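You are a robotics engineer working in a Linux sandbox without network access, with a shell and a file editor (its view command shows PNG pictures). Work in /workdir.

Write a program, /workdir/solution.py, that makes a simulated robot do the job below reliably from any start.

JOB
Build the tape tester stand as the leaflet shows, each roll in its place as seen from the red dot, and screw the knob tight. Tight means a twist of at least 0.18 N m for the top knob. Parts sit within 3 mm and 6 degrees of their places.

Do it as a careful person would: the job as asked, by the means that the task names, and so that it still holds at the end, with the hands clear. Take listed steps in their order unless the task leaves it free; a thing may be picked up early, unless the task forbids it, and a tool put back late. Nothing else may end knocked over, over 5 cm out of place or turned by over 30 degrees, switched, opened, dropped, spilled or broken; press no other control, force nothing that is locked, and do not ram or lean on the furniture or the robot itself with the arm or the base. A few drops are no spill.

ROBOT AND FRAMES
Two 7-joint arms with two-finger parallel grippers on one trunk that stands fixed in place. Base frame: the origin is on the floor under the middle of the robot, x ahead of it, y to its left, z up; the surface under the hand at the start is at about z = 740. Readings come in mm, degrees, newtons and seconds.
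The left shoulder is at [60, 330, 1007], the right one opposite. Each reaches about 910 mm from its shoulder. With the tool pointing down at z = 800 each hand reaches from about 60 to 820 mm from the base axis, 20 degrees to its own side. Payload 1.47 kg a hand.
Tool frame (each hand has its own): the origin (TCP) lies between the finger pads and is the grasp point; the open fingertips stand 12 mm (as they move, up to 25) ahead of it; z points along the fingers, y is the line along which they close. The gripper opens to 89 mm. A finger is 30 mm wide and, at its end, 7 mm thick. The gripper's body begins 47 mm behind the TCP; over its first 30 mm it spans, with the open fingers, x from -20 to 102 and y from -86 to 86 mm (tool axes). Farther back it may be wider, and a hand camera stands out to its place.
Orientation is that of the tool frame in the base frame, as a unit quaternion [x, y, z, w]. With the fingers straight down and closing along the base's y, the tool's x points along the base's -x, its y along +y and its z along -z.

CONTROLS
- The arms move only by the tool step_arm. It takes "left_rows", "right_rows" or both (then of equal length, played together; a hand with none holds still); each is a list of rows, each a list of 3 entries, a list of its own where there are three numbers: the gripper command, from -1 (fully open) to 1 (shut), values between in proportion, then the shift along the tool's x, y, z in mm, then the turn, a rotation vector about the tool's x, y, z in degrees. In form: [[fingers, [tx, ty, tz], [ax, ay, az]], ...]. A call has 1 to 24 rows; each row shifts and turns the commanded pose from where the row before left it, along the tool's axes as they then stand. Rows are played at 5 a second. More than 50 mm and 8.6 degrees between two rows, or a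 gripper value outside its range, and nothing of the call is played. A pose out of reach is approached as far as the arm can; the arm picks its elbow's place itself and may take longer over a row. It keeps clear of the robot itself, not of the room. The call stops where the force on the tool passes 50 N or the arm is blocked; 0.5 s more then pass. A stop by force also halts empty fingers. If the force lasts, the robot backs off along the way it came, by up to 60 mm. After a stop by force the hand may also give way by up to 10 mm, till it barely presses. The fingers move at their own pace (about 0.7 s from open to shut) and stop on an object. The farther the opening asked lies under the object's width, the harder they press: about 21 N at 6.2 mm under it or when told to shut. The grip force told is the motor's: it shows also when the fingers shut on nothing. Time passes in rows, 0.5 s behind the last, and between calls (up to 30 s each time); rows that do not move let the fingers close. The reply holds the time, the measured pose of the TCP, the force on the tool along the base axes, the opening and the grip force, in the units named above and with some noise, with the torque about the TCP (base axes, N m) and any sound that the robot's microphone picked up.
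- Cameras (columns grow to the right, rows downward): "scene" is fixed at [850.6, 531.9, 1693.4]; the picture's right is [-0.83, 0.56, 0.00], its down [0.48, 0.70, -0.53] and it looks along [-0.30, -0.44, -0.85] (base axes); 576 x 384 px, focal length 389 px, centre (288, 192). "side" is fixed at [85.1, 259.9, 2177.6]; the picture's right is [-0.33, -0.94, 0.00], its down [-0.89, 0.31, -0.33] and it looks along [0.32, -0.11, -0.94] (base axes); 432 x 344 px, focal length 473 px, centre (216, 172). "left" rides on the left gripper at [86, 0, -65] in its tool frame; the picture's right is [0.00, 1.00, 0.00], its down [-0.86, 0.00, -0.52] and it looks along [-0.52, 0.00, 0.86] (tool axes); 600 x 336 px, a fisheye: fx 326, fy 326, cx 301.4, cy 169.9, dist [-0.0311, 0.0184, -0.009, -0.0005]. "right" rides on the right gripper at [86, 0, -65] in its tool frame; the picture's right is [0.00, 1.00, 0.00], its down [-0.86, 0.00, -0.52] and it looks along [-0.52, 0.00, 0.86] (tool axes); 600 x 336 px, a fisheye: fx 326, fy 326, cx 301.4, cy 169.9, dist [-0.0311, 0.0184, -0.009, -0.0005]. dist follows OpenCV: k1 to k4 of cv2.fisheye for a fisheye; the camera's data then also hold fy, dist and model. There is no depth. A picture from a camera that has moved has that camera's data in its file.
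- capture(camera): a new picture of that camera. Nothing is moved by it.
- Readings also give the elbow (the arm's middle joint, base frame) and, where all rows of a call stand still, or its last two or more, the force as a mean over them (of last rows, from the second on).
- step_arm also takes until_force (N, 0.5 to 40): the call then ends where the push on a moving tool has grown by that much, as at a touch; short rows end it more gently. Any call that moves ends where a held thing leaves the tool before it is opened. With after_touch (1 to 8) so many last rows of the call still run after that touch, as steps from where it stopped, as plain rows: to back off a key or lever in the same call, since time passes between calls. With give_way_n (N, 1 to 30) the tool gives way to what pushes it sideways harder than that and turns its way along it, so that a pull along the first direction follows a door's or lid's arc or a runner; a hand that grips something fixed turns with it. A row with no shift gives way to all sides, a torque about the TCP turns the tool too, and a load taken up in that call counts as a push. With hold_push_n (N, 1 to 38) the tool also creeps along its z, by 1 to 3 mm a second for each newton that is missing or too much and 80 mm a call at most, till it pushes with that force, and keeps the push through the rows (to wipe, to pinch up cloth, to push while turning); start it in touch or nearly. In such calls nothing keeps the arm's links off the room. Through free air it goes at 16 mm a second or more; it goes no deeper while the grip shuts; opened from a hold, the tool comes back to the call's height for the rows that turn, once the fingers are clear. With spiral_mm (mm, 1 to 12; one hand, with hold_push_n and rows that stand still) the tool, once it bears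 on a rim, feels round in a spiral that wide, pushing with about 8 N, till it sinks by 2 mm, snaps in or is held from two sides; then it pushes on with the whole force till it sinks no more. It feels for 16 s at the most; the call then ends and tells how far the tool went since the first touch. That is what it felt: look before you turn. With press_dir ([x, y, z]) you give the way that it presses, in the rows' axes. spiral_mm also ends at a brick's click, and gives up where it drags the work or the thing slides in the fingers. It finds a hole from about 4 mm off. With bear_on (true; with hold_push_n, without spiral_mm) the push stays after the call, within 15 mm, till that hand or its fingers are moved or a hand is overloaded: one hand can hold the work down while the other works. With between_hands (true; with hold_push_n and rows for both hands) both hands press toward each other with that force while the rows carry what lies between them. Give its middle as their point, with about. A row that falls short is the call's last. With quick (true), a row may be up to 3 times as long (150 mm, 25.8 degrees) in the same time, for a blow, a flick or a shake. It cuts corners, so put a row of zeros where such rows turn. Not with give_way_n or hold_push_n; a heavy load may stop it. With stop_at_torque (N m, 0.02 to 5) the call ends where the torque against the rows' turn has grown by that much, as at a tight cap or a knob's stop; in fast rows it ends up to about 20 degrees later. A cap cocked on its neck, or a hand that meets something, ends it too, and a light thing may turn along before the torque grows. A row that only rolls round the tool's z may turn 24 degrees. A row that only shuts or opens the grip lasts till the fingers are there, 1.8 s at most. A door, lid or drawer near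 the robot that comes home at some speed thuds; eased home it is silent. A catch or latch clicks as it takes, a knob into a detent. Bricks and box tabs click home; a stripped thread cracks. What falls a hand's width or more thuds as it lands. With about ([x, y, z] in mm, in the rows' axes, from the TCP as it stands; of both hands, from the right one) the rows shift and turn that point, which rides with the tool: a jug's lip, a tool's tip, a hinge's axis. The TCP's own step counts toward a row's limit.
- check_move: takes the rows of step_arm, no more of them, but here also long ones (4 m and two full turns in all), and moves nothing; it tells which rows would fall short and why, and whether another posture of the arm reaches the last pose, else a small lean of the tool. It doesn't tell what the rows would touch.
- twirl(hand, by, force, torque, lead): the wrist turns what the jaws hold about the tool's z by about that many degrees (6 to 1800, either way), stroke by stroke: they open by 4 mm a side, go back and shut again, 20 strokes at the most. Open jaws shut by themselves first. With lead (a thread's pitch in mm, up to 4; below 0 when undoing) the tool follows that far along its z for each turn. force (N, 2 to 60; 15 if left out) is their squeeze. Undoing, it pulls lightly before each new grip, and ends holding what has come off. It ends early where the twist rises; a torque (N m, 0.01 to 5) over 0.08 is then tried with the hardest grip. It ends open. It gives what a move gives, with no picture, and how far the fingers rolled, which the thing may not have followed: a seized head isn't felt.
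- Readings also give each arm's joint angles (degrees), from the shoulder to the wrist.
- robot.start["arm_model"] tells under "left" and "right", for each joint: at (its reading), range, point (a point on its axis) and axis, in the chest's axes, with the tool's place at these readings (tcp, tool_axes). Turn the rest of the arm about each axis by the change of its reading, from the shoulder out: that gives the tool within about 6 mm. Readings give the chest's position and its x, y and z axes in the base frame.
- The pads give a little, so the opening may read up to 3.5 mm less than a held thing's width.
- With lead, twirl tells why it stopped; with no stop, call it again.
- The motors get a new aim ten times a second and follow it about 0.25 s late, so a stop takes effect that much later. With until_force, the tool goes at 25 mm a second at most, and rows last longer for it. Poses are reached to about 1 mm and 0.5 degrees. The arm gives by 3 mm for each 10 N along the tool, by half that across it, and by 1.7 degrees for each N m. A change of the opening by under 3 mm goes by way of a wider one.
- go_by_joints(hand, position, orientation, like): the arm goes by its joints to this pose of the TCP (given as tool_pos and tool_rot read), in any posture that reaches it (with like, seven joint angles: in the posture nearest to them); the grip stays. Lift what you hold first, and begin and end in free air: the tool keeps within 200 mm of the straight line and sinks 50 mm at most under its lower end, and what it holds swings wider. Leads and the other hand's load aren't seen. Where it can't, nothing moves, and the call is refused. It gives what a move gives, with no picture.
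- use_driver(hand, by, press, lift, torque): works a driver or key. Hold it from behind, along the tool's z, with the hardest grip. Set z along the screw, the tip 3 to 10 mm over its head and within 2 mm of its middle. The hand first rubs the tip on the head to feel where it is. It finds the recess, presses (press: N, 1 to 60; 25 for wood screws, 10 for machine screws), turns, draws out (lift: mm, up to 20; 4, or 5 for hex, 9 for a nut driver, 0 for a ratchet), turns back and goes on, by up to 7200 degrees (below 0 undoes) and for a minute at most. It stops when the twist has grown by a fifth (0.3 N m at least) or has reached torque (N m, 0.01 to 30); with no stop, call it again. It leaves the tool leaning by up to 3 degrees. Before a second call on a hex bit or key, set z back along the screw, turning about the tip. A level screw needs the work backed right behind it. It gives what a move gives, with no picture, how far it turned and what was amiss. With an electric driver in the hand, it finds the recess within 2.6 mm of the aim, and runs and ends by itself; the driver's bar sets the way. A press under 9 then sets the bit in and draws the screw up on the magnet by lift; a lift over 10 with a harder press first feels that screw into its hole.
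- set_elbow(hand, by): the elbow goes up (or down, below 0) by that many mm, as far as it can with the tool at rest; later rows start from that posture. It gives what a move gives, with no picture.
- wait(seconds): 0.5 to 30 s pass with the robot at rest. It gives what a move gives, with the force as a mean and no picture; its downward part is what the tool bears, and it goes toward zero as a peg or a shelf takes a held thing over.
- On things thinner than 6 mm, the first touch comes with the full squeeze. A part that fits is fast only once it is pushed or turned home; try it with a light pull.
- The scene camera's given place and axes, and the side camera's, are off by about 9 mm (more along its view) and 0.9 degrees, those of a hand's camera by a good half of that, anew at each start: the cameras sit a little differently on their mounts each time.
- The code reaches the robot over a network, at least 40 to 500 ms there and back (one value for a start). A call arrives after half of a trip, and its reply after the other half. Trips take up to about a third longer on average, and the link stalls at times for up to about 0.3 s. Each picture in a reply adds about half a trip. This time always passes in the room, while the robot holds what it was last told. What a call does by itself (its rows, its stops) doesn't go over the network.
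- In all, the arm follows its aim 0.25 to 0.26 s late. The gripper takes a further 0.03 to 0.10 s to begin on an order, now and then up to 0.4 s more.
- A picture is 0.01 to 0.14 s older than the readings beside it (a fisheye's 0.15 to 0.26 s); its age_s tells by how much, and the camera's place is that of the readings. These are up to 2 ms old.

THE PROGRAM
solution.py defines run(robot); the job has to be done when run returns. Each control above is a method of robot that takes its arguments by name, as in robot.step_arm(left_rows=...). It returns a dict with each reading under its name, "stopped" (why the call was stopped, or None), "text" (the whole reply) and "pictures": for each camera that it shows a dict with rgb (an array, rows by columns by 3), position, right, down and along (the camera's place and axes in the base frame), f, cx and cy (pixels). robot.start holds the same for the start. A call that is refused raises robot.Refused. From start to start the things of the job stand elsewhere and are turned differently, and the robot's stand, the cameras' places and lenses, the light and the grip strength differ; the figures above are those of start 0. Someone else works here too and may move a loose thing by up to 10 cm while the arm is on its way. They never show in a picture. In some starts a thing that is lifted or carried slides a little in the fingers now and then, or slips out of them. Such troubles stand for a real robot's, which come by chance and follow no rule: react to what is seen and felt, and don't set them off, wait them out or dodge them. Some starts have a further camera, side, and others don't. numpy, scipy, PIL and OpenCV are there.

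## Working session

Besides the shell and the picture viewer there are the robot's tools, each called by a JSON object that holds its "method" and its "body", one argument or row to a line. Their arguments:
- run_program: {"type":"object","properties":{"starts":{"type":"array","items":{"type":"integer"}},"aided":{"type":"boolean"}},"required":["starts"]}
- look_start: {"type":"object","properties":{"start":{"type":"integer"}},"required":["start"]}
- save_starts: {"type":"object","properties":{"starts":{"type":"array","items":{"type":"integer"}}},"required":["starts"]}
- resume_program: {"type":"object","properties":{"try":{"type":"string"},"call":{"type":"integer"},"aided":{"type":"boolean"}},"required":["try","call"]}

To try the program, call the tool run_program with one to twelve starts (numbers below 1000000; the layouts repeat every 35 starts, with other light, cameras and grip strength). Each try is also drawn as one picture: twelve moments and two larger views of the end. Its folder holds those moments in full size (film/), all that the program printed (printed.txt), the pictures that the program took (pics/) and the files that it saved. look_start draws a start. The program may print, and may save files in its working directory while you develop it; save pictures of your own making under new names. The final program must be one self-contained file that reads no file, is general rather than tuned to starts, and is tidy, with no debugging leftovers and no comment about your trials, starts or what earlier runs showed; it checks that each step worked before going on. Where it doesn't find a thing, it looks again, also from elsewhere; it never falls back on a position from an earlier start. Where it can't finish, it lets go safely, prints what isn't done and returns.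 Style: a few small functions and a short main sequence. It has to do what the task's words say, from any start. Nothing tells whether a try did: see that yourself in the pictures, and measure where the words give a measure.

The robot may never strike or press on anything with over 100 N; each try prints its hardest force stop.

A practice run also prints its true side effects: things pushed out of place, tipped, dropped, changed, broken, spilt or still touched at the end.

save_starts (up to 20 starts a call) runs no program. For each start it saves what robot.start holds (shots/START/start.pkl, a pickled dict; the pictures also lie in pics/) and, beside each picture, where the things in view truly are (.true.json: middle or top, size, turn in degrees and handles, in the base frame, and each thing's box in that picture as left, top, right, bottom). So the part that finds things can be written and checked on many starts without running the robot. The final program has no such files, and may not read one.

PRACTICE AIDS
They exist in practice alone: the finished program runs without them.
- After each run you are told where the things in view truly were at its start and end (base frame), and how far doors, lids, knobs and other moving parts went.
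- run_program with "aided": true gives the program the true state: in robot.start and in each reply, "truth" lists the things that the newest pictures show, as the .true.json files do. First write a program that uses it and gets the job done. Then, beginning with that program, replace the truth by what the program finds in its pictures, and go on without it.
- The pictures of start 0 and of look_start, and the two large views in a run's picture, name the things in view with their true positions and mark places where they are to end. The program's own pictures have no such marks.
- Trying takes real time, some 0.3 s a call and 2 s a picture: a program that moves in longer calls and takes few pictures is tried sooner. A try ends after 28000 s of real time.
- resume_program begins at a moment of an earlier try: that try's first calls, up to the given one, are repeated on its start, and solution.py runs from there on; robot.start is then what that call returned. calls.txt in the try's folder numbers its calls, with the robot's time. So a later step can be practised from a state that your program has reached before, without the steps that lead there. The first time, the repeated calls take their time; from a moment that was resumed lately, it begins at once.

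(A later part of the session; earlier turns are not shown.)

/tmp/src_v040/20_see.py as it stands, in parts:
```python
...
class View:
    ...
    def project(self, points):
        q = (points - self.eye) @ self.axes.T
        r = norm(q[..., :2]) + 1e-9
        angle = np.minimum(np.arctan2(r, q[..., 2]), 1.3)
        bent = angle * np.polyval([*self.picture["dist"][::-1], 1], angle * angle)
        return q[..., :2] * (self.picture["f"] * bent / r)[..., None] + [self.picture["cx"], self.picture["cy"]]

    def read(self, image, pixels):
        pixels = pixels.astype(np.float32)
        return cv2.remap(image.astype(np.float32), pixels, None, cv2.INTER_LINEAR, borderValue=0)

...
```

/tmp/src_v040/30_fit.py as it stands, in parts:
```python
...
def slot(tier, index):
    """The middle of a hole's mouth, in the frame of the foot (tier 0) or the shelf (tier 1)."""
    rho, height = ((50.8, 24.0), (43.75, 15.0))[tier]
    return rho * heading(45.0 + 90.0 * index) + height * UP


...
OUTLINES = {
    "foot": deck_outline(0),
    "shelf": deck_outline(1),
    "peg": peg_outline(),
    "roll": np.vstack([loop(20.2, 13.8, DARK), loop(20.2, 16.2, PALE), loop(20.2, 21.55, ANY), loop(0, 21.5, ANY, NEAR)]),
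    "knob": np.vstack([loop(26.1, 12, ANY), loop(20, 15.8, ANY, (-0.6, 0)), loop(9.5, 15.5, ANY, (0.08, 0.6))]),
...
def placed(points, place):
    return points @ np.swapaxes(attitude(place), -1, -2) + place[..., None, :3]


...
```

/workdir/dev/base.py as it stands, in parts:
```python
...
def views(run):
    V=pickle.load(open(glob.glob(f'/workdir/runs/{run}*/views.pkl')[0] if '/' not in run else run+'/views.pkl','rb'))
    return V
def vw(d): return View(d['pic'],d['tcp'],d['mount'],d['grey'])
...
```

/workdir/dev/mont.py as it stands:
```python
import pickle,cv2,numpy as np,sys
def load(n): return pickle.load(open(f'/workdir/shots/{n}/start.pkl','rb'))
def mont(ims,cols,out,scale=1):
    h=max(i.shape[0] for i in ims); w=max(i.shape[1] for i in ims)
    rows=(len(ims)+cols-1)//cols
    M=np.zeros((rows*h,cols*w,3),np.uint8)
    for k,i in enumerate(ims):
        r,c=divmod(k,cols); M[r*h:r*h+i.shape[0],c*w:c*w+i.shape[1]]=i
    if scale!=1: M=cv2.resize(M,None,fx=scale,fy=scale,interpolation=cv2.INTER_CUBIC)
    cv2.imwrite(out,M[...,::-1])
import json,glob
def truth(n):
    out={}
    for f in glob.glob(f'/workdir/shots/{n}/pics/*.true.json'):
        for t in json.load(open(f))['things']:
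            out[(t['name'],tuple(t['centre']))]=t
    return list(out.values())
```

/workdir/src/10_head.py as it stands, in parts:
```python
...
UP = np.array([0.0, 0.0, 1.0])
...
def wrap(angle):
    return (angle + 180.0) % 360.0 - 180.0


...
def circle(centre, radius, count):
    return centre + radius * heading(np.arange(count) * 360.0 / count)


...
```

```bash
cd /workdir && cat src/80_run.py src/90_dev.py dev/x_drop.py /tmp/odds.py dev/base.py dev/troubles.py dev/t_cover2.py /tmp/mask.py
```

```text
# ----------------------------------------------------------------- the job

def tier_steps(tier):
    return [("peg", index) for index in range(4)] + [(name, index) for index, name in enumerate(TIERS[tier])]


STEPS = tier_steps(0) + [("shelf", 0)] + tier_steps(1) + [("knob", 0)]


def persist(action, tries):
    """Run the action, which is told the number of its round, till it works."""
    for round_ in range(tries):
        try:
            return action(round_)
        except Trouble as trouble:
            print(f"Setback: {trouble}.")
    raise Trouble("it did not work out")


def free_hands(hands, world):
    for hand in hands.values():
        if hand.hold:
            set_down(hand, world)


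def do_step(hands, world, round_):
    name, index = world.todo[0]
    if round_:
        free_hands(hands, world)
        look_again(hands, world, round_ - 1)
    if name == "knob":
        screw_knob(hands, world, round_)
    else:
        seat_part(fetch(hands, world, round_), world, index)
    del world.todo[0]


def run(robot):
    hands = {side: Hand(robot, side) for side in SIGN}
    todo, world = list(STEPS), None
    try:
        world = persist(partial(get_ready, hands, todo), 4)
        while todo:
            persist(partial(do_step, hands, world), 10)
        print("The stand is built and the knob is tight.")
    except Trouble:
        print("Not done:", ", ".join(name for name, _ in todo))
    if world:
        with suppress(Trouble):
            free_hands(hands, world)
            engage(hands, world, None)


# ---- development logging (not part of the final program)
import pickle as _pk, sys as _sys, time as _time, traceback as _tb
np.set_printoptions(suppress=True, precision=2, linewidth=220)
_LOG = open("log.txt", "w"); _V = []; _N = [0]; _ST = {}
def _log(*a): print(*a, file=_LOG, flush=True)
def _wrap(name, show, owner=None):
    f = getattr(owner, name) if owner else globals()[name]
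    def g(*a, **k):
        r = f(*a, **k); show(r, *a, **k); return r
    setattr(owner, name, g) if owner else globals().__setitem__(name, g)
_call = Hand.call
def _c(self, control, **a):
    _N[0] += 1; aim = self.aim.copy()
    try: return _call(self, control, **a)
    finally:
        r = self.reply; s = self.side; e = self.pose - aim; e[3] = wrap(e[3]); e *= control != "go_by_joints"
        o = {k: v for k, v in a.items() if k not in (s + "_rows", "hand", "position", "like", "orientation", "press_dir", "seconds")}
        extra = [l for l in r.get("text", "").split("\n") if l and not l.startswith(("left_", "right_", "chest", "time", "stopped", "truth")) and "joints allow a turn" not in l]
        _log(f"#{_N[0]} {r['time_s']} {s[0]} {control[:4]} {o or ''} at {self.pose.round(1)} e {e[:3].round(1)} w {self.width}/{self.squeeze} F {r[s+'_force']}" + (f" T {r[s+'_torque']}" if control == "twirl" or "stop_at_torque" in a else ""), ("TOUCH" if "changed by as much" in (r["stopped"] or "") else (r["stopped"] or "")[:300]), str(extra)[:400] if extra else "")
Hand.call = _c
def _look(v, hand):
    _N[0] += 1; v.n = len(_V)
    _V.append(dict(pic=v.picture, tcp=v.tcp, mount=hand.mount, grey=hand.grey, side=hand.side, pose=hand.pose, call=_N[0], fits=[], hold=hand.hold and vars(hand.hold)))
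_wrap("look", _look, Hand)
def _fit(r, view, outline, guess, free):
    who = _sys._getframe(2).f_code.co_name; who = _sys._getframe(3).f_code.co_name if who in ("measure", "<genexpr>") else who
    _V[view.n]["fits"].append(dict(who=who, outline=outline.astype(np.float32), guess=guess.copy(), free=free, place=r[0].copy(), share=r[1]))
    if who != "find_parts": _log(f"   fit v{view.n} {who} {r[0].round(1)} d {r[0] - guess} q {r[1]:.2f}")
_wrap("fit", _fit)
_wrap("solve_mount", lambda r, *a: _log("   mount", *r))
_wrap("take_stock", lambda r, w, v: _log("STOCK", w.leaflet, w.back, [(p.name, *p.place[:3].round().astype(int).tolist(), *([round(p.tilt()), round(p.place[5])] if p.tilt() else [])) for p in w.loose]))
_wrap("choose", lambda r, *a: (r[3].tilt() or r[4] is None) and _log("VIA", r[0], r[1].round(), "tip_by", round(r[2]), r[3].name, r[3].spot().round(), round(r[3].tilt())))
_wrap("identify", lambda r, w, v, p: r[0].tilt() and _log("TIPPED", p.name, r[0].spot().round(), round(r[0].tilt()), round(r[0].place[5]), round(r[1], 2)))
_wrap("make_room", lambda r, w, p: _log("VIA make room", w.todo[1]))
_wrap("find_stand", lambda r, *a: r > 3 and _log("MOVED stand", r))
_wrap("check_hold", lambda r, h, v: r > 2 and _log("SLID", r, h.hold))
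_ds = do_step
def do_step(hands, world, round_):
    name, index = world.todo[0]
    _log(f"STEP {name} {index} round {round_} call {_N[0]}"); _ST[_N[0]] = _pk.dumps(dict(
        hands={s: {k: (vars(v) if isinstance(v, Hold) else v) for k, v in vars(h).items() if k not in ("robot", "reply")} for s, h in hands.items()},
        stand={**vars(world.stand), "knob": None}, loose=[vars(p) for p in world.loose], world={k: v for k, v in vars(world).items() if k not in ("stand", "loose")}, step=(name, index)))
    _ds(hands, world, round_)
_ti = Trouble.__init__
def _t(self, *a): _log("TROUBLE", *a); _ti(self, *a)
Trouble.__init__ = _t
_run = run
def run(robot):
    t = _time.time()
    try: _run(robot)
    except SystemExit: pass
    except BaseException: _log(_tb.format_exc()); print(_tb.format_exc()[-700:])
    _log("END real", round(_time.time() - t), "cpu", round(_time.process_time()))
    _pk.dump(_V, open("views.pkl", "wb")); _pk.dump(_ST, open("states.pkl", "wb"))

# dev: let go of parts on the way to their seats, to practise the recovery
_P = DROP_ODDS; _R = []; _dropped = defaultdict(int)
_tr = Hand.travel
def _travel(self, world, goal):
    if not _R: _R.append(np.random.default_rng(int(1000 * abs(world.stand.decks[0][0]))))
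    rng, step = _R[0], len(world.todo)
    if self.hold and _sys._getframe(1).f_code.co_name == "line_up" and _dropped[step] < 1:
        low = goal[2] < CRUISE
        if rng.uniform() < _P.get(self.hold.kind, 0) * (0.65 if low else 0.35):
            _dropped[step] += 1
            if low:
                goal = np.array(goal); goal[2] += rng.uniform() * (CRUISE - 3 - goal[2]); goal[:2] += rng.normal(size=2) * 3
            _tr(self, world, goal); _log("VIA LETGO", self.hold.kind, self.pose.round(), "call", _N[0])
            self.grip(self.hold.width + 8); self.grip(0)
    _tr(self, world, goal)
Hand.travel = _travel
DROP_ODDS = {"peg": 0.55, "knob": 0.9}
import sys,time,pickle,glob; sys.path.insert(0,'/workdir/dev')
for f in sorted(glob.glob('/workdir/src/[0-8]*.py')): exec(compile(open(f).read(),f,'exec'))
from mont import *
np.set_printoptions(suppress=True,precision=2,linewidth=200)
def draw(view,items,zoom=3,box=None):
    im=cv2.resize(np.ascontiguousarray(view.picture['rgb']),None,fx=zoom,fy=zoom,interpolation=cv2.INTER_CUBIC)
    allp=[]
    for o,p in items:
        o,_=in_sight(view,o,p)
        px=view.project(placed(o[:,:3],p));allp.append(px)
        for u in px: cv2.circle(im,tuple(np.round((u+.5)*zoom-.5).astype(int)),1,(0,255,255),-1)
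    if box:
        c=np.clip(np.vstack(allp).mean(0),box,[600-box,336-box]).astype(int)
        im=im[(c[1]-box)*zoom:(c[1]+box)*zoom,(c[0]-box)*zoom:(c[0]+box)*zoom]
    return im
def mk(s,m,grey): return View(s['pic'],np.array(s['r'][s['side']+'_tool_pos']),m,grey)
def m0(s): return np.r_[stated_axes(s['pic'])@(s['pic']['position']-s['r'][s['side']+'_tool_pos']),0,0,0]
def views(run):
    V=pickle.load(open(glob.glob(f'/workdir/runs/{run}*/views.pkl')[0] if '/' not in run else run+'/views.pkl','rb'))
    return V
def vw(d): return View(d['pic'],d['tcp'],d['mount'],d['grey'])
def gamma(im,g=0.55): return (255*(im/255.)**g).astype(np.uint8)
def save(name,ims,cols):
    h=max(i.shape[0] for i in ims);w=max(i.shape[1] for i in ims)
    rows=-(-len(ims)//cols);out=np.zeros((rows*h,cols*w,3),np.uint8)
    for k,i in enumerate(ims): out[k//cols*h:k//cols*h+i.shape[0],k%cols*w:k%cols*w+i.shape[1]]=i
    cv2.imwrite('/workdir/view/'+name+'.png',out[...,::-1])
def label(im,t):
    im=np.ascontiguousarray(im);cv2.putText(im,str(t),(3,14),0,0.45,(0,0,0),3);cv2.putText(im,str(t),(3,14),0,0.45,(255,255,0),1);return im
def draw_fit(d,f,zoom=4,box=45,place=None,outline=None,g=0.6):
    v=vw(d);o=f['outline'].astype(float) if outline is None else outline;p=f['place'] if place is None else place
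    im=gamma(cv2.resize(np.ascontiguousarray(v.picture['rgb']),None,fx=zoom,fy=zoom,interpolation=cv2.INTER_CUBIC),g)
    oo,_=in_sight(v,o,p);px=v.project(placed(oo[:,:3],p))
    for u in px: cv2.circle(im,tuple(np.round((u+.5)*zoom-.5).astype(int)),1,(0,255,255),-1)
    if box:
        c=np.clip(px.mean(0) if len(px) else np.array([300,168]),box,[600-box,336-box]).astype(int)
        im=im[(c[1]-box)*zoom:(c[1]+box)*zoom,(c[0]-box)*zoom:(c[0]+box)*zoom]
    return im
def surveys(run):
    """lists of 6 survey views (dicts), in order"""
    V=views(run); out=[]; cur=[]
    for i,d in enumerate(V):
        d['i']=i
        if abs(d['pose'][2]-1105)<4 and abs(wrap(d['pose'][3]))<3 and d['pose'][4]>10:
            cur.append(d)
            if len(cur)==6: out.append(cur); cur=[]
        else: cur=[]
    last={d['side']:d['mount'] for d in V}
    for s in out:
        for d in s: d['mount']=last[d['side']]
    return out
def ortho(vs,cells,h=20):
    tot=0;w=1e-6
    for v in vs:
        px=v.project(cells+h*UP); wt=(unit(v.eye-cells)[...,2]**12*v.read(v.clear,px))[...,None]
        tot=tot+wt*v.read(v.rgb,px); w=w+wt
    return np.clip(tot/w*130,0,255).astype(np.uint8)
def up(im): return np.ascontiguousarray(im[::-1,::-1])
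"""troubles.py RUN_START... [-m regex] [-n max per run]: the last picture before each trouble, with the last fit drawn"""
exec(open('/workdir/dev/base.py').read())
import re,argparse
ap=argparse.ArgumentParser(); ap.add_argument('runs',nargs='+'); ap.add_argument('-m',default='where it was|did not get|shifted|met some'); ap.add_argument('-n',type=int,default=5); ap.add_argument('-s',type=int,default=0); A=ap.parse_args()
ims=[]
for run in A.runs:
    V=views('/workdir/runs/'+run); last=None; got=[]
    for ln,l in enumerate(open(f'/workdir/runs/{run}/log.txt')):
        m=re.match(r'\s+fit v(\d+)',l)
        if m: last=int(m[1])
        if l.startswith('TROUBLE') and re.search(A.m,l): got.append((last,ln+1,l[8:].strip()))
    for k,ln,t in got[A.s:A.s+A.n]:
        d=V[k]; f=max(d['fits'],key=lambda f:f['share']); im=draw_fit(d,f,2,100,g=0.8)
        label(im,f"{run[4:]} v{k} l{ln} q{f['share']:.2f} lean{d['pose'][4]:.0f} {t[4:26]}"); ims.append(im)
save('a',ims,5)
exec(open('/workdir/dev/base.py').read())
from multiprocessing import Pool
import copy
ST=[pickle.loads(min(pickle.load(open(f,'rb')).items())[1]) for f in sorted(glob.glob('/workdir/runs/03[04]*/states.pkl'))]
def mkworld(S):
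    W=dict(S["world"]); names=W.pop("wanted",None); W["right_limit"]=W.pop("right_wall",W.get("right_limit",-460))
    f=World.__dataclass_fields__
    if "wanted" in f: W["wanted"]=names
    else: W["todo"]=list(STEPS)
    return World(**W, stand=Stand(**S["stand"]), loose=[Part(**p) for p in S["loose"]])
def scene(seed,upright=False):
    r=np.random.default_rng(seed); w=mkworld(copy.deepcopy(ST[r.integers(len(ST))])); tier=int(r.integers(2)); n=int(r.integers(4))
    if tier:
        w.stand.pegs[0].extend(range(4)); w.stand.rolls[0].extend(range(4)); w.stand.decks.append(w.stand.seat('shelf',0))
        w.loose=[p for p in w.loose if p.kind!='shelf' and p.name not in TIERS[0]]
    w.stand.pegs[tier].extend(range(n)); deck=w.stand.decks[-1]; R=(72,63)[tier]
    def mk(spot,way): return Part('peg',resting('peg',w.floor(spot,90),0 if upright else 90,way),'peg')
    def ok(p):
        pts=placed(np.vstack([circle(h*UP,12.7,24) for h in np.linspace(0,38,14)]),p.place); loc=(pts-deck[:3])@attitude(deck)
        good=(abs(loc[:,:2]).max(1).min()>9) if tier==0 else norm(loc[:,:2]).min()>14.6
        return good and all(norm((pts-w.stand.mouths(tier)[i])[:,:2]).min()>13 for i in range(n))
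    while True:
        spot=deck[:3]+R*np.sqrt(r.uniform())*heading(r.uniform(0,360)); way=r.uniform(0,360)
        if not ok(mk(spot,way)): continue
        if r.uniform()<0.5 and not upright:
            d=heading(way+90)
            while ok(mk(spot+d,way)) and norm((spot-deck[:3])[:2])<R+1: spot=spot+d
            if norm((spot-deck[:3])[:2])>R: continue
        break
    p=mk(spot,way); w.loose.append(p)
    return w,p,tier,n
def hidden_share(w,p,pose):
    """share of the part's body that the post / boss hides from the camera"""
    eye=pose[:3]+tool_axes(pose)@[86,0,-65]; pts=p.body(); foot=w.stand.decks[0]
    ray=pts[:,None]+np.linspace(0,1,60)[:,None]*(eye-pts)[:,None]; loc=(ray-foot[:3])@attitude(foot); h=loc[...,2]; m=abs(loc[...,:2]).max(-1)
    hit=((h<94)&(m<9))|((h<141)&(m<6))|((h<155)&(norm(loc[...,:2])<3))
    if len(w.stand.decks)>1: hit|=(h<145)&(norm(loc[...,:2])<14.6)
    return hit.any(1).mean()
_cl=clearance
def clearance(side,poses,balls,blocks):
    c=poses.reshape(-1,5)[:,:3]; m=c.mean(0); r=norm((c-m)[:,:2]).max()
    keep=(apart(m,blocks,blocks[:,2:])-blocks[:,4]<r+330)&((blocks[:,5]>TABLE+45)|(apart(m,blocks,blocks[:,2:])-blocks[:,4]<r+130))
    return _cl(side,poses,balls,blocks[keep])
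def case(a):
    w,p,tier,n=scene(*a); deck=w.stand.decks[-1]; spot=p.spot(); t=time.time(); w.todo=[('peg',n)]; first=0
    H={s:type('H',(),dict(aim=PARKED[s]))() for s in SIGN}
    try:
        while True:
            side,pose,tip,part,seat=choose(H,w,0)
            if part is p: break
            w.loose.remove(part); first+=1
    except Trouble: pose=None
    hid=None if pose is None else round(float(max(hidden_share(w,part,pose),hidden_share(w,part,shifted(pose,45)))),2)
    return a[0],tier,n,round(norm((spot-deck[:3])[:2])),round(abs(wrap(2*(p.place[5]-bearing(spot-deck[:3])))/2)),hid,None if pose is None else (round(pose[4]),round(tip),first),time.time()-t
if __name__=='__main__':
    for up_ in (False,True):
        t=time.time(); N=int(sys.argv[1])//(1+up_)
        with Pool(2) as P: R=P.map(case,[(k,up_) for k in range(N)],chunksize=4)
        bad=[r[:5] for r in R if r[6] is None]; blind=[r[:7] for r in R if r[6] and r[5]>0.3]
        print('upright' if up_ else 'lying','no plan',len(bad),'blind',len(blind),'of',len(R),'lay down',sum(bool(r[6]) and r[6][1]==0 for r in R),'pegs out first',np.bincount([r[6][2] for r in R if r[6]]),'t',round(time.time()-t),'max t',round(max(r[7] for r in R),1)); print(' bad',bad[:40]); print(' blind',blind[:30],flush=True)
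exec(open('/workdir/dev/base.py').read())
ims=[]
for s in (0,1,2,3,4,5,6,7,8,9,10,11):
    run=f'041_start{s}'; V=views('/workdir/runs/'+run); ST=pickle.load(open(f'/workdir/runs/{run}/states.pkl','rb'))
    sv=surveys('/workdir/runs/'+run); S=sv[min(len(sv)-1,max(1,len(sv)//2))]; st=pickle.loads(ST[max(c for c in ST if c<=S[0]['call'])]); deck=st['stand']['decks'][-1]
    vs=best_views([vw(d) for d in S],deck[:3])[:1]
    near=[d for d in V if d['call']>S[-1]['call'] and norm(d['pose'][:2]-deck[:2])<90 and d['pose'][2]<950 and not d['hold']][:1]
    for v,box in [(v,100) for v in vs]+[(vw(d),150) for d in near or S[:1]]:
        c=np.clip(v.project(deck[:3]+20*UP),box,[600-box,336-box]).astype(int); sl=np.s_[c[1]-box:c[1]+box,c[0]-box:c[0]+box]
        h=np.clip((wrap(v.hue)-5)/40,0,1); hm=cv2.applyColorMap((h*255).astype(np.uint8),cv2.COLORMAP_JET)[...,::-1].copy(); hm[v.saturation<0.25]=90
        m=np.repeat(v.tint(10,28,0.25)[...,None],3,2).astype(np.uint8)*255
        ims+=[label(cv2.resize(a[sl],(220,220),interpolation=cv2.INTER_AREA),s) for a in (v.picture['rgb'],m)]
save('a',ims,8)
```

```bash
cd /workdir && python /tmp/mask.py && ls runs | tail -30
```

```text
038_start66
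038_start67
039_start58
039_start61
039_start64
039_start67
040_start68
040_start69
040_start70
040_start71
040_start72
040_start73
040_start74
040_start75
040_start76
040_start77
040_start78
040_start79
041_start0
041_start1
041_start10
041_start11
041_start2
041_start3
041_start4
041_start5
041_start6
041_start7
041_start8
041_start9
```

View /workdir/view/a.png

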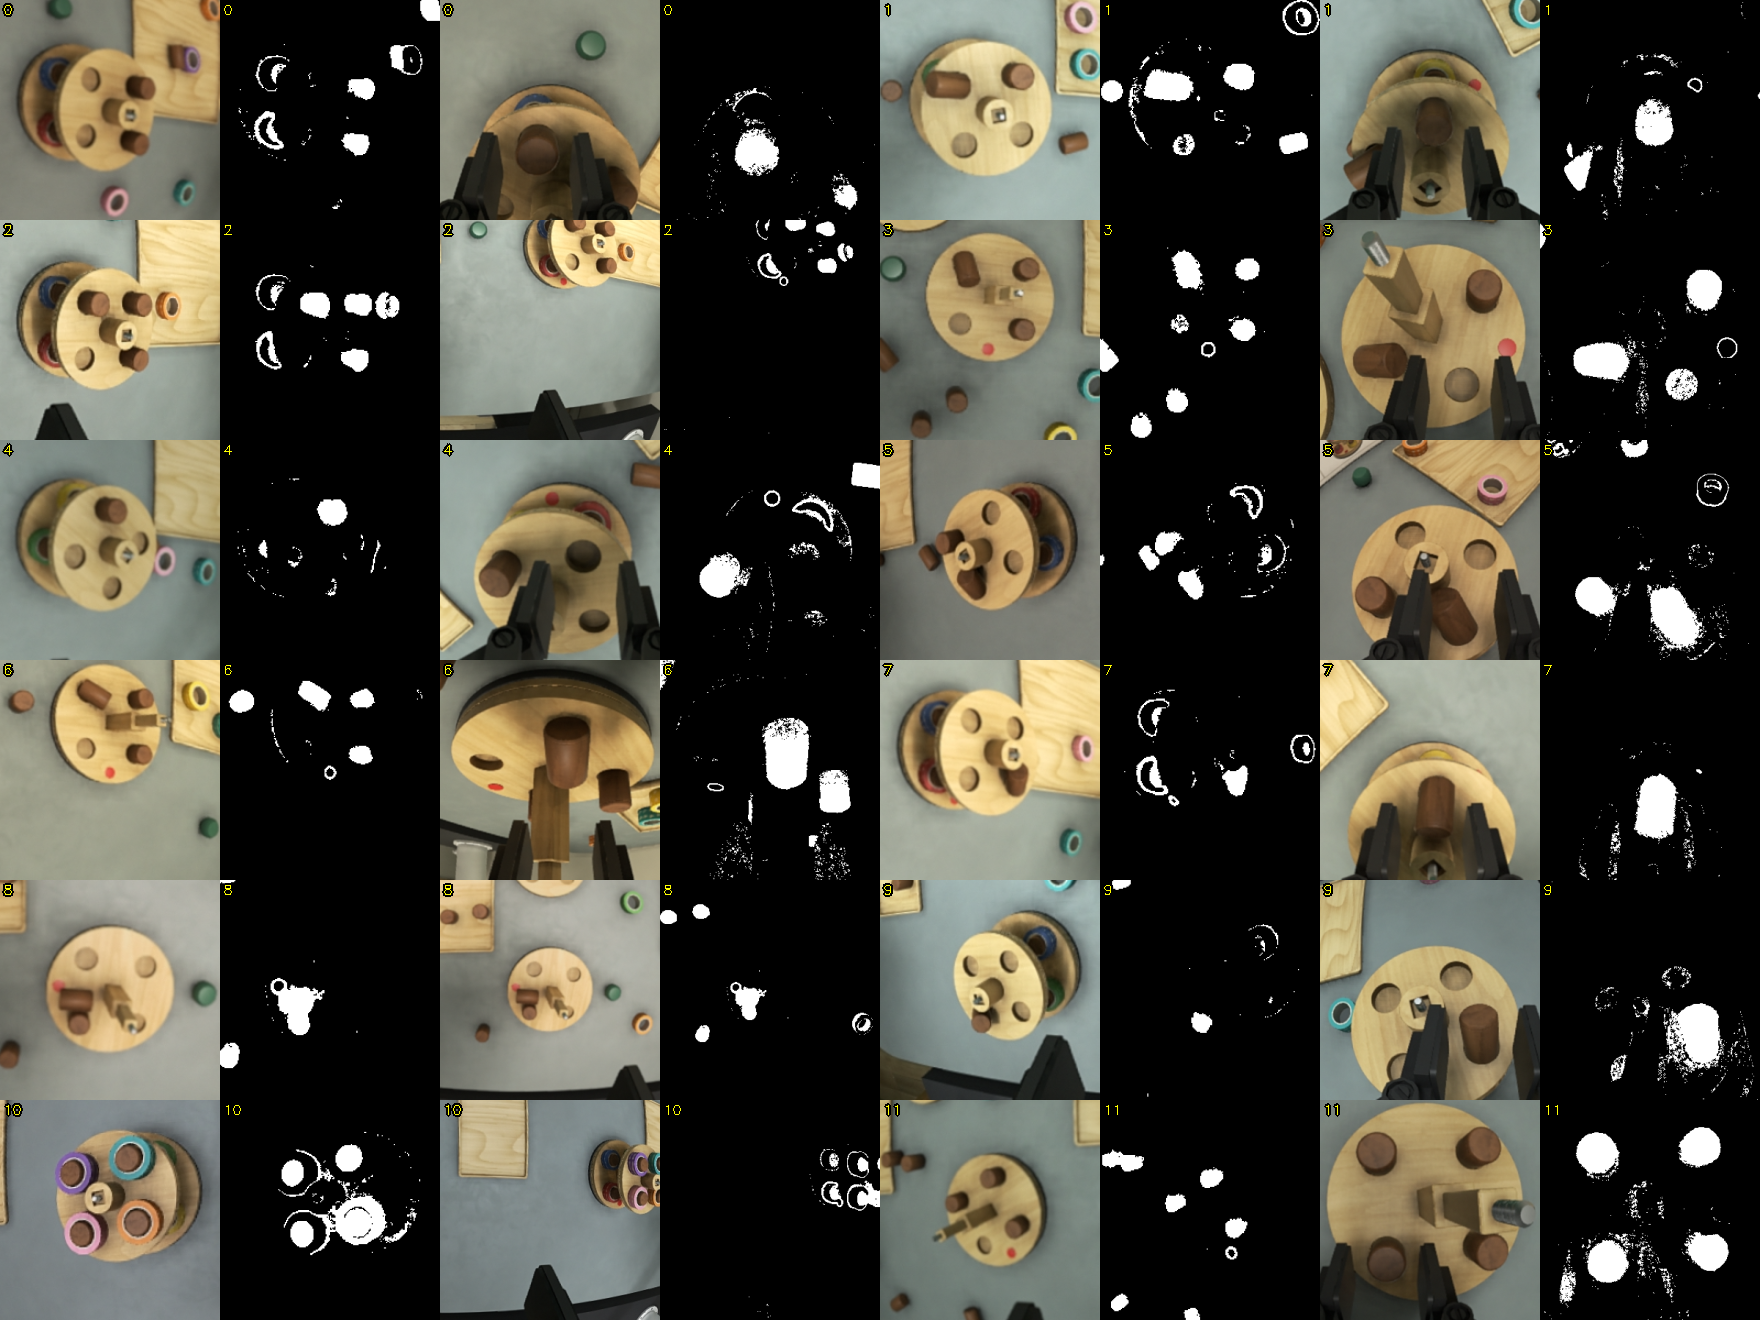

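```bash
cd /workdir && cat > /tmp/hue.py <<'E'
exec(open('/workdir/dev/base.py').read())
import collections
for run in sorted(glob.glob('/workdir/runs/041_start*'))+sorted(glob.glob('/workdir/runs/034_start*'))+sorted(glob.glob('/workdir/runs/030_start*')):
    V=views(run); ST=pickle.load(open(run+'/states.pkl','rb')); P=[];H=[];PR=[];HR=[]
    for d in V[::2]:
        cs=[c for c in ST if c<=d['call']]
        if not cs: continue
        v=None
        for f in d['fits']:
            if f['who'] in('sight','pick') and f['share']>0.7 and len(f['outline'])==len(OUTLINES['peg']):
                v=v or vw(d); px=v.project(circle(f['place'][:3]+38*UP,7.,12)[None]); P.append([np.median(v.read(wrap(v.hue),px)),np.median(v.read(v.saturation,px)),np.median(v.read(v.rgb.max(2),px))])
            if f['who'] in ('line_up','find_stand') and f['share']>0.5:
                st=pickle.loads(ST[max(cs)])['stand']; tier=len(st['decks'])-1; v=v or vw(d)
                for i in range(len(st['pegs'][tier])+1,4):
                    m=placed(slot(tier,i)[None],f['place'])[0]; px=v.project(circle(m,7.,12)[None])
                    if v.read(v.clear,px).min()>0.9: H.append([np.median(v.read(wrap(v.hue),px)),np.median(v.read(v.saturation,px)),np.median(v.read(v.rgb.max(2),px))])
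    P=np.array(P);H=np.array(H)
    if len(P) and len(H): print(run[-11:],'peg hue',np.percentile(P[:,0],[0,50,100]).round(),'sat',np.percentile(P[:,1],[0,100]).round(2),'v',np.percentile(P[:,2],[0,100]).round(2),'| hole',np.percentile(H[:,0],[0,15,50,100]).round(),np.percentile(H[:,1],[0,100]).round(2),np.percentile(H[:,2],[0,100]).round(2))
E
python /tmp/hue.py
```

```text
/041_start0 peg hue [21. 23. 26.] sat [0.45 0.58] v [0.36 0.76] | hole [21. 27. 28. 30.] [0.39 0.67] [0.35 1.44]
/041_start1 peg hue [16. 22. 25.] sat [0.32 0.55] v [0.3  0.76] | hole [23. 27. 29. 31.] [0.36 0.59] [0.32 1.26]
041_start10 peg hue [20. 22. 26.] sat [0.45 0.58] v [0.3  0.87] | hole [27. 27. 28. 29.] [0.36 0.45] [0.78 1.37]
041_start11 peg hue [18. 20. 31.] sat [0.38 0.6 ] v [0.23 1.04] | hole [27. 28. 29. 29.] [0.39 0.47] [0.68 1.48]
/041_start2 peg hue [17. 21. 28.] sat [0.36 0.53] v [0.29 0.92] | hole [28. 29. 29. 31.] [0.37 0.45] [1.08 1.31]
/041_start3 peg hue [19. 22. 25.] sat [0.38 0.55] v [0.32 0.76] | hole [27. 28. 29. 30.] [0.31 0.47] [0.66 1.4 ]
/041_start4 peg hue [19. 23. 25.] sat [0.41 0.52] v [0.39 0.8 ] | hole [25. 26. 27. 29.] [0.36 0.46] [0.71 1.27]
/041_start5 peg hue [18. 21. 26.] sat [0.35 0.53] v [0.32 0.97] | hole [26. 27. 28. 30.] [0.33 0.49] [0.66 1.51]
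/041_start6 peg hue [19. 21. 28.] sat [0.39 0.59] v [0.34 0.9 ] | hole [27. 28. 29. 31.] [0.37 0.47] [1.01 1.28]
/041_start7 peg hue [22. 26. 27.] sat [0.45 0.6 ] v [0.32 0.52] | hole [27. 29. 29. 31.] [0.39 0.47] [0.67 1.43]
/041_start8 peg hue [22. 24. 27.] sat [0.45 0.54] v [0.37 0.63] | hole [29. 30. 31. 33.] [0.35 0.46] [1.22 1.61]
/041_start9 peg hue [20. 24. 26.] sat [0.43 0.52] v [0.26 0.7 ] | hole [27. 28. 29. 31.] [0.34 0.45] [0.65 1.42]
034_start44 peg hue [21. 24. 25.] sat [0.45 0.51] v [0.39 0.8 ] | hole [27. 28. 28. 29.] [0.39 0.44] [1.34 1.43]
034_start45 peg hue [21. 23. 27.] sat [0.45 0.56] v [0.34 0.68] | hole [28. 28. 30. 31.] [0.39 0.46] [0.57 1.32]
034_start46 peg hue [20. 21. 28.] sat [0.43 0.55] v [0.3  0.89] | hole [27. 27. 28. 29.] [0.37 0.46] [0.91 1.29]
034_start47 peg hue [20. 22. 25.] sat [0.45 0.54] v [0.37 0.71] | hole [27. 27. 28. 29.] [0.39 0.45] [1.01 1.32]
034_start48 peg hue [20. 25. 33.] sat [0.4  0.65] v [0.18 0.79] | hole [27. 28. 29. 29.] [0.36 0.44] [0.65 1.27]
034_start49 peg hue [20. 21. 27.] sat [0.43 0.57] v [0.28 0.82] | hole [28. 28. 29. 33.] [0.38 0.45] [0.61 1.25]
034_start50 peg hue [22. 24. 27.] sat [0.42 0.56] v [0.3  0.47] | hole [28. 29. 30. 31.] [0.34 0.47] [0.89 1.42]
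034_start51 peg hue [21. 24. 28.] sat [0.46 0.58] v [0.25 0.74] | hole [27. 27. 28. 30.] [0.38 0.43] [0.64 1.32]
034_start52 peg hue [21. 25. 27.] sat [0.47 0.54] v [0.29 0.76] | hole [27. 28. 28. 29.] [0.39 0.43] [0.88 1.44]
034_start53 peg hue [20. 22. 28.] sat [0.42 0.56] v [0.31 0.81] | hole [28. 28. 30. 32.] [0.37 0.43] [0.73 1.31]
034_start54 peg hue [20. 25. 28.] sat [0.42 0.55] v [0.26 0.66] | hole [27. 28. 29. 32.] [0.33 0.5 ] [0.69 1.26]
034_start55 peg hue [21. 25. 27.] sat [0.47 0.54] v [0.36 0.48] | hole [27. 27. 29. 29.] [0.37 0.42] [0.62 1.27]
030_start32 peg hue [20. 21. 27.] sat [0.46 0.54] v [0.43 0.86] | hole [26. 27. 28. 28.] [0.36 0.42] [0.67 1.43]
030_start33 peg hue [25. 27. 29.] sat [0.51 0.61] v [0.27 0.37] | hole [27. 27. 28. 31.] [0.36 0.51] [0.73 1.33]
030_start34 peg hue [18. 21. 27.] sat [0.37 0.55] v [0.31 0.87] | hole [26. 27. 27. 34.] [0.39 0.5 ] [0.56 1.31]
030_start35 peg hue [21. 23. 26.] sat [0.46 0.55] v [0.35 0.82] | hole [27. 28. 28. 30.] [0.39 0.43] [0.8  1.37]
030_start36 peg hue [20. 22. 25.] sat [0.42 0.55] v [0.38 0.9 ] | hole [27. 27. 28. 29.] [0.39 0.46] [0.76 1.39]
030_start37 peg hue [19. 22. 28.] sat [0.37 0.53] v [0.32 0.85] | hole [28. 28. 30. 32.] [0.37 0.41] [0.66 1.32]
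030_start38 peg hue [20. 22. 26.] sat [0.42 0.54] v [0.29 0.83] | hole [27. 27. 28. 29.] [0.33 0.46] [0.66 1.38]
030_start39 peg hue [21. 22. 27.] sat [0.45 0.52] v [0.48 0.81] | hole [26. 26. 27. 32.] [0.36 0.52] [0.72 1.24]
030_start40 peg hue [20. 22. 28.] sat [0.4  0.54] v [0.22 0.82] | hole [27. 27. 29. 32.] [0.37 0.53] [0.79 1.48]
030_start41 peg hue [16. 21. 26.] sat [0.34 0.53] v [0.34 0.81] | hole [27. 28. 29. 31.] [0.36 0.4 ] [0.65 1.31]
030_start42 peg hue [21. 24. 26.] sat [0.47 0.53] v [0.31 0.66] | hole [27. 27. 28. 29.] [0.39 0.44] [0.6  1.32]
030_start43 peg hue [19. 25. 30.] sat [0.4  0.58] v [0.2 1. ] | hole [28. 28. 29. 32.] [0.35 0.46] [0.48 1.6 ]
```

```bash
cd /workdir && for s in 0 1 2 3 4 5 6 7 8 9 10 11; do echo "== $s"; grep -E "LETGO|^VIA|TROUBLE|TIPPED" runs/041_start$s/log.txt | sed -e 's/  */ /g' | cut -c1-95 | awk '{k=$0; if (k==p) c++; else {if (p!="") print p (c>1?" x" c:""); p=k; c=1}} END{print p}' | grep -v "left the fingers" | head -24; done | cut -c1-100 | head -230
```

```text
== 0
VIA LETGO peg [533. -12. 985. 100. 25.] call 103
TROUBLE the peg is not seen in its place
TIPPED peg [ 615. -159. 744.] 91 13 0.89
VIA LETGO peg [556. 15. 970. -60. 25.] call 405
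TROUBLE the peg is not seen in its place
TIPPED peg [546. 17. 842.] 103 -24 0.57
TIPPED peg [ 615. -159. 744.] 91 13 0.89
VIA right [556. 13. 879. -24. -35.] tip_by 90 peg [546. 17. 842.] 103
TROUBLE the peg is not where it was
TIPPED peg [546. 20. 848.] 62 159 0.57
TIPPED peg [ 615. -159. 743.] 89 13 0.82
VIA left [551. 19. 881. 339. 1.] tip_by 0 peg [546. 20. 848.] 62
TROUBLE the peg is not where it was
TIPPED peg [548. 16. 844.] 95 330 0.66
TIPPED peg [ 615. -159. 744.] 91 12 0.95
VIA right [562. 8. 882. 330. -35.] tip_by 90 peg [548. 16. 844.] 95
TIPPED peg [548. 16. 844.] 84 158 0.55
VIA right [556. 12. 881. 338. -23.] tip_by 77 peg [548. 16. 844.] 84
TROUBLE the peg is not where it was
TIPPED peg [546. 18. 841.] 103 -26 0.61
TIPPED peg [ 615. -159. 744.] 91 13 0.89
VIA right [556. 13. 879. -26. -35.] tip_by 72 peg [546. 18. 841.] 103
TROUBLE the peg is not where it was
TIPPED peg [547. 21. 848.] 55 155 0.6
== 1
VIA LETGO peg [546. 68. 965. 90. 25.] call 78
TROUBLE the peg is not seen in its place
TIPPED peg [645. 447. 744.] 53 177 0.36
TROUBLE the peg is not where it was
VIA LETGO peg [534. 141. 882. -70. 25.] call 186
TROUBLE the peg is not seen in its place
TIPPED peg [449. -49. 738.] 88 104 1.0
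VIA LETGO peg [451. 82. 986. 20. 25.] call 292
TROUBLE the peg is not seen in its place
VIA left [454. 81. 808. 60. 12.] tip_by 0 peg [454. 82. 764.] 0
TIPPED peg [449. -49. 738.] 88 104 1.0
VIA LETGO peg [ 530. 146. 965. -100. 50.] call 561
TROUBLE the peg is not seen in its place
TIPPED peg [530. 149. 849.] 56 83 0.78
VIA left [531. 163. 883. 263. 57.] tip_by -56 peg [530. 149. 849.] 56
TIPPED peg [529. 145. 838.] 70 85 1.0
VIA make room ('peg', 0)
VIA left [539. 77. 883. 330. 12.] tip_by 0 peg [540. 76. 839.] 0 x2
TROUBLE the peg is not where it was
TIPPED peg [530. 146. 849.] 52 84 0.85
VIA left [539. 78. 884. 330. 12.] tip_by 0 peg [540. 77. 840.] 0
TROUBLE the peg is not where it was
TIPPED peg [529. 152. 849.] 62 84 0.84
TIPPED peg [449. -48. 739.] 88 104 1.0
== 2
VIA LETGO peg [569. 88. 866. 20. 35.] call 177
TROUBLE the peg is not seen in its place
TIPPED peg [466. 137. 740.] 89 156 1.0
VIA LETGO peg [576. 26. 932. 30. 25.] call 393
TROUBLE the peg is not seen in its place
TIPPED peg [574. 10. 849.] 61 247 0.73
VIA right [570. 0. 885. 427. 45.] tip_by -61 peg [574. 10. 849.] 61
TIPPED peg [575. 17. 848.] 89 69 0.62
VIA left [571. 7. 885. 249. -35.] tip_by 91 peg [575. 17. 848.] 89
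TIPPED peg [569. -1. 849.] 57 251 0.33
TROUBLE the peg is not where it was
TIPPED peg [575. 24. 849.] 56 246 0.82
TIPPED peg [466. 136. 740.] 89 156 1.0
VIA right [571. 15. 885. 426. 45.] tip_by -56 peg [575. 24. 849.] 56
TIPPED peg [576. 18. 848.] 89 68 0.73
VIA left [571. 7. 885. 248. -35.] tip_by 91 peg [576. 18. 848.] 89
TIPPED peg [570. -2. 849.] 56 245 0.3
TROUBLE the peg is not where it was
TIPPED peg [574. 12. 849.] 61 247 0.74
TIPPED peg [466. 137. 740.] 91 157 0.96
VIA right [571. 5. 886. 427. 41.] tip_by -61 peg [574. 12. 849.] 61
TROUBLE the peg is not where it was
TIPPED peg [574. 9. 849.] 61 247 0.66
TIPPED peg [466. 137. 740.] 90 156 1.0
== 3
VIA LETGO peg [519. 64. 907. 10. 35.] call 78
TROUBLE the peg is not seen in its place
TIPPED peg [521. 83. 764.] 55 99 0.72
VIA right [523. 65. 799. 99. 53.] tip_by 0 peg [521. 83. 764.] 55
TIPPED peg [522. 76. 764.] 90 99 0.68
VIA left [525. 56. 798. 99. 57.] tip_by -90 peg [522. 76. 764.] 90
TROUBLE the fingers did not get the peg
TIPPED peg [521. 85. 764.] 54 89 0.58
VIA left [591. 148. 800. 280. 25.] tip_by 0 peg [591. 145. 755.] 0
TROUBLE the peg is not where it was
TIPPED peg [522. 74. 764.] 49 91 0.93
VIA right [522. 72. 800. 91. 17.] tip_by 39 peg [522. 74. 764.] 49
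VIA left [514. 85. 800. 30. 43.] tip_by 0 peg [522. 90. 755.] 0
TROUBLE the hand met something on its way
TIPPED peg [520. 87. 764.] 49 93 0.72
VIA left [521. 68. 798. 93. 57.] tip_by 0 peg [520. 87. 764.] 49
VIA left [510. 73. 806. 40. 57.] tip_by 0 peg [521. 83. 764.] 0
TROUBLE the fingers did not get the peg
TIPPED peg [524. 83. 764.] 54 69 0.85
VIA left [522. 156. 800. 280. 43.] tip_by 0 peg [524. 147. 755.] 0
TROUBLE the peg is not where it was
TIPPED peg [525. 73. 764.] 53 70 0.89
VIA right [525. 73. 798. 70. 5.] tip_by 42 peg [525. 73. 764.] 53
VIA left [519. 85. 797. 40. 57.] tip_by 0 peg [531. 95. 755.] 0
== 4
VIA LETGO peg [ 553. -11. 842. -120. 25.] call 66
TROUBLE the peg is not seen in its place
TIPPED peg [543. -19. 764.] 96 9 0.88
VIA right [552. -17. 801. 9. -27.] tip_by 72 peg [543. -19. 764.] 96
TIPPED peg [546. -16. 764.] 90 13 0.54
VIA LETGO peg [457. 10. 985. -40. 25.] call 159
TROUBLE the peg is not seen in its place
VIA LETGO peg [451. -40. 938. -40. 12.] call 234
TROUBLE the peg is not seen in its place
TIPPED peg [375. 111. 738.] 87 286 1.0
VIA LETGO peg [512. -83. 832. 60. 25.] call 311
TROUBLE the peg is not seen in its place
TIPPED peg [375. 111. 738.] 88 286 1.0
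TIPPED peg [ 506. -155. 738.] 87 45 0.91
VIA right [372. 121. 775. 466. -35.] tip_by 74 peg [375. 111. 738.] 88
VIA LETGO peg [535. -20. 944. 10. 25.] call 550
TROUBLE the peg is not seen in its place
TIPPED peg [549. -20. 848.] 56 28 0.66
TIPPED peg [ 506. -155. 738.] 88 45 0.89
VIA left [558. -15. 885. 28. -35.] tip_by 56 peg [549. -20. 848.] 56
TIPPED peg [562. -5. 848.] 59 18 0.52
TROUBLE the peg is not where it was
TIPPED peg [550. -6. 848.] 52 39 0.75
TIPPED peg [ 505. -155. 740.] 91 45 0.93
== 5
VIA LETGO peg [526. 161. 920. -70. 25.] call 77
TROUBLE the peg is not seen in its place
TIPPED peg [523. 155. 764.] 69 226 0.91
VIA left [523. 155. 798. 226. 1.] tip_by 55 peg [523. 155. 764.] 69
TIPPED peg [524. 148. 764.] 92 27 0.37
TROUBLE the peg is not where it was
TIPPED peg [522. 153. 764.] 90 48 0.93
VIA left [532. 164. 798. 228. 57.] tip_by -90 peg [522. 153. 764.] 90
VIA LETGO peg [485. 64. 877. 30. 35.] call 233
TROUBLE the peg is not seen in its place
TIPPED peg [491. 55. 762.] 87 272 0.63
VIA left [491. 44. 799. 272. -35.] tip_by 87 peg [491. 55. 762.] 87
VIA LETGO peg [ 581. 171. 986. -140. 35.] call 325
TIPPED peg [495. 304. 740.] 91 40 1.0
VIA LETGO peg [461. 127. 931. -30. 12.] call 568
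TROUBLE the peg is not seen in its place
TIPPED peg [477. 127. 849.] 54 109 0.68
TIPPED peg [495. 304. 740.] 91 40 1.0
VIA left [471. 146. 885. 289. 49.] tip_by -54 peg [477. 127. 849.] 54
VIA right [482. 122. 883. 150. 12.] tip_by 0 peg [481. 123. 840.] 0
TROUBLE the peg is not where it was
TIPPED peg [478. 123. 849.] 50 339 0.65
VIA right [481. 122. 886. 519. 25.] tip_by -50 peg [478. 123. 849.] 50
TROUBLE the peg is not where it was
== 6
VIA LETGO peg [619. -66. 830. 90. 25.] call 119
TROUBLE the peg is not seen in its place
TIPPED peg [629. -65. 764.] 98 27 0.88
VIA right [635. -62. 800. 27. -15.] tip_by 72 peg [629. -65. 764.] 98
TIPPED peg [636. -59. 764.] 58 15 0.58
VIA right [642. -57. 800. 15. -15.] tip_by 58 peg [636. -59. 764.] 58
TROUBLE the peg has shifted
TIPPED peg [629. -60. 761.] 85 6 0.73
VIA right [637. -59. 797. 6. -15.] tip_by 68 peg [629. -60. 761.] 85
TIPPED peg [637. -61. 764.] 57 11 0.61
VIA right [644. -60. 800. 11. -15.] tip_by 57 peg [637. -61. 764.] 57
TIPPED peg [637. -61. 764.] 59 11 0.63
VIA LETGO peg [622. 10. 858. -90. 25.] call 260
TROUBLE the peg is not seen in its place
TIPPED peg [620. -2. 764.] 62 244 0.73
VIA left [620. -1. 798. 244. 5.] tip_by 50 peg [620. -2. 764.] 62
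TIPPED peg [620. -2. 764.] 58 81 0.29
TROUBLE the peg is not where it was
TIPPED peg [620. 8. 764.] 55 238 0.91
VIA left [623. 12. 801. 418. -35.] tip_by 0 peg [620. 8. 764.] 55
TIPPED peg [619. 1. 759.] 81 239 0.73
VIA left [626. 13. 794. 239. 53.] tip_by -79 peg [619. 1. 759.] 81
VIA LETGO peg [ 552. -121. 985. 70. 43.] call 559
TIPPED peg [ 517. -130. 740.] 90 207 1.0
== 7
VIA LETGO peg [596. -85. 837. 90. 25.] call 108
VIA LETGO peg [524. -82. 940. 60. 25.] call 333
TROUBLE the peg is not seen in its place
TIPPED peg [535. -72. 843.] 98 52 0.45
VIA left [529. -79. 880. 232. -27.] tip_by 82 peg [535. -72. 843.] 98
TIPPED peg [534. -69. 842.] 79 49 0.57
VIA left [537. -66. 879. 229. 29.] tip_by -63 peg [534. -69. 842.] 79
TROUBLE the peg is not where it was
TIPPED peg [534. -78. 848.] 55 46 0.57
VIA left [537. -75. 885. 226. 33.] tip_by -55 peg [534. -78. 848.] 55
TROUBLE the peg is not where it was
TIPPED peg [533. -72. 847.] 92 52 0.71
VIA left [528. -79. 884. 232. -23.] tip_by 70 peg [533. -72. 847.] 92
TIPPED peg [532. -73. 848.] 90 46 0.47
TROUBLE the peg is not where it was
TIPPED peg [536. -75. 846.] 94 44 0.45
VIA left [529. -81. 883. 224. -27.] tip_by 68 peg [536. -75. 846.] 94
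TROUBLE the peg is not where it was
TIPPED peg [534. -76. 848.] 57 49 0.55
VIA left [539. -70. 885. 229. 25.] tip_by -57 peg [534. -76. 848.] 57
TIPPED peg [533. -71. 847.] 89 47 0.54
VIA left [527. -78. 885. 227. -31.] tip_by 72 peg [533. -71. 847.] 89
TROUBLE the peg is not where it was
TIPPED peg [533. -72. 847.] 93 54 0.73
== 8
TIPPED peg [645. 258. 744.] 55 203 0.22
TROUBLE the peg is not where it was
VIA LETGO peg [393. 88. 961. 20. 35.] call 146
TROUBLE the peg is not seen in its place
TIPPED peg [436. 171. 764.] 54 275 0.53
VIA make room ('peg', 0)
TROUBLE no hand can get at the peg
TIPPED peg [436. 173. 764.] 57 273 0.46
TROUBLE no hand can get at the peg
TIPPED peg [436. 170. 764.] 60 272 0.64
TROUBLE no hand can get at the peg
TIPPED peg [433. 168. 763.] 89 265 0.77
TROUBLE no hand can get at the peg
TIPPED peg [434. 168. 764.] 89 86 0.75
TROUBLE no hand can get at the peg
TIPPED peg [435. 170. 764.] 60 270 0.66
TROUBLE no hand can get at the peg
TIPPED peg [434. 169. 764.] 92 88 0.75
TROUBLE no hand can get at the peg
TIPPED peg [434. 168. 764.] 90 266 0.76
TROUBLE no hand can get at the peg
TROUBLE it did not work out
== 9
TIPPED peg [607. 407. 744.] 55 327 0.14
TROUBLE the peg is not where it was
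VIA LETGO peg [380. 146. 981. -80. 25.] call 108
TROUBLE the peg is not seen in its place
TIPPED peg [396. 148. 764.] 89 13 0.96
VIA right [380. 144. 801. 193. -35.] tip_by 91 peg [396. 148. 764.] 89
```

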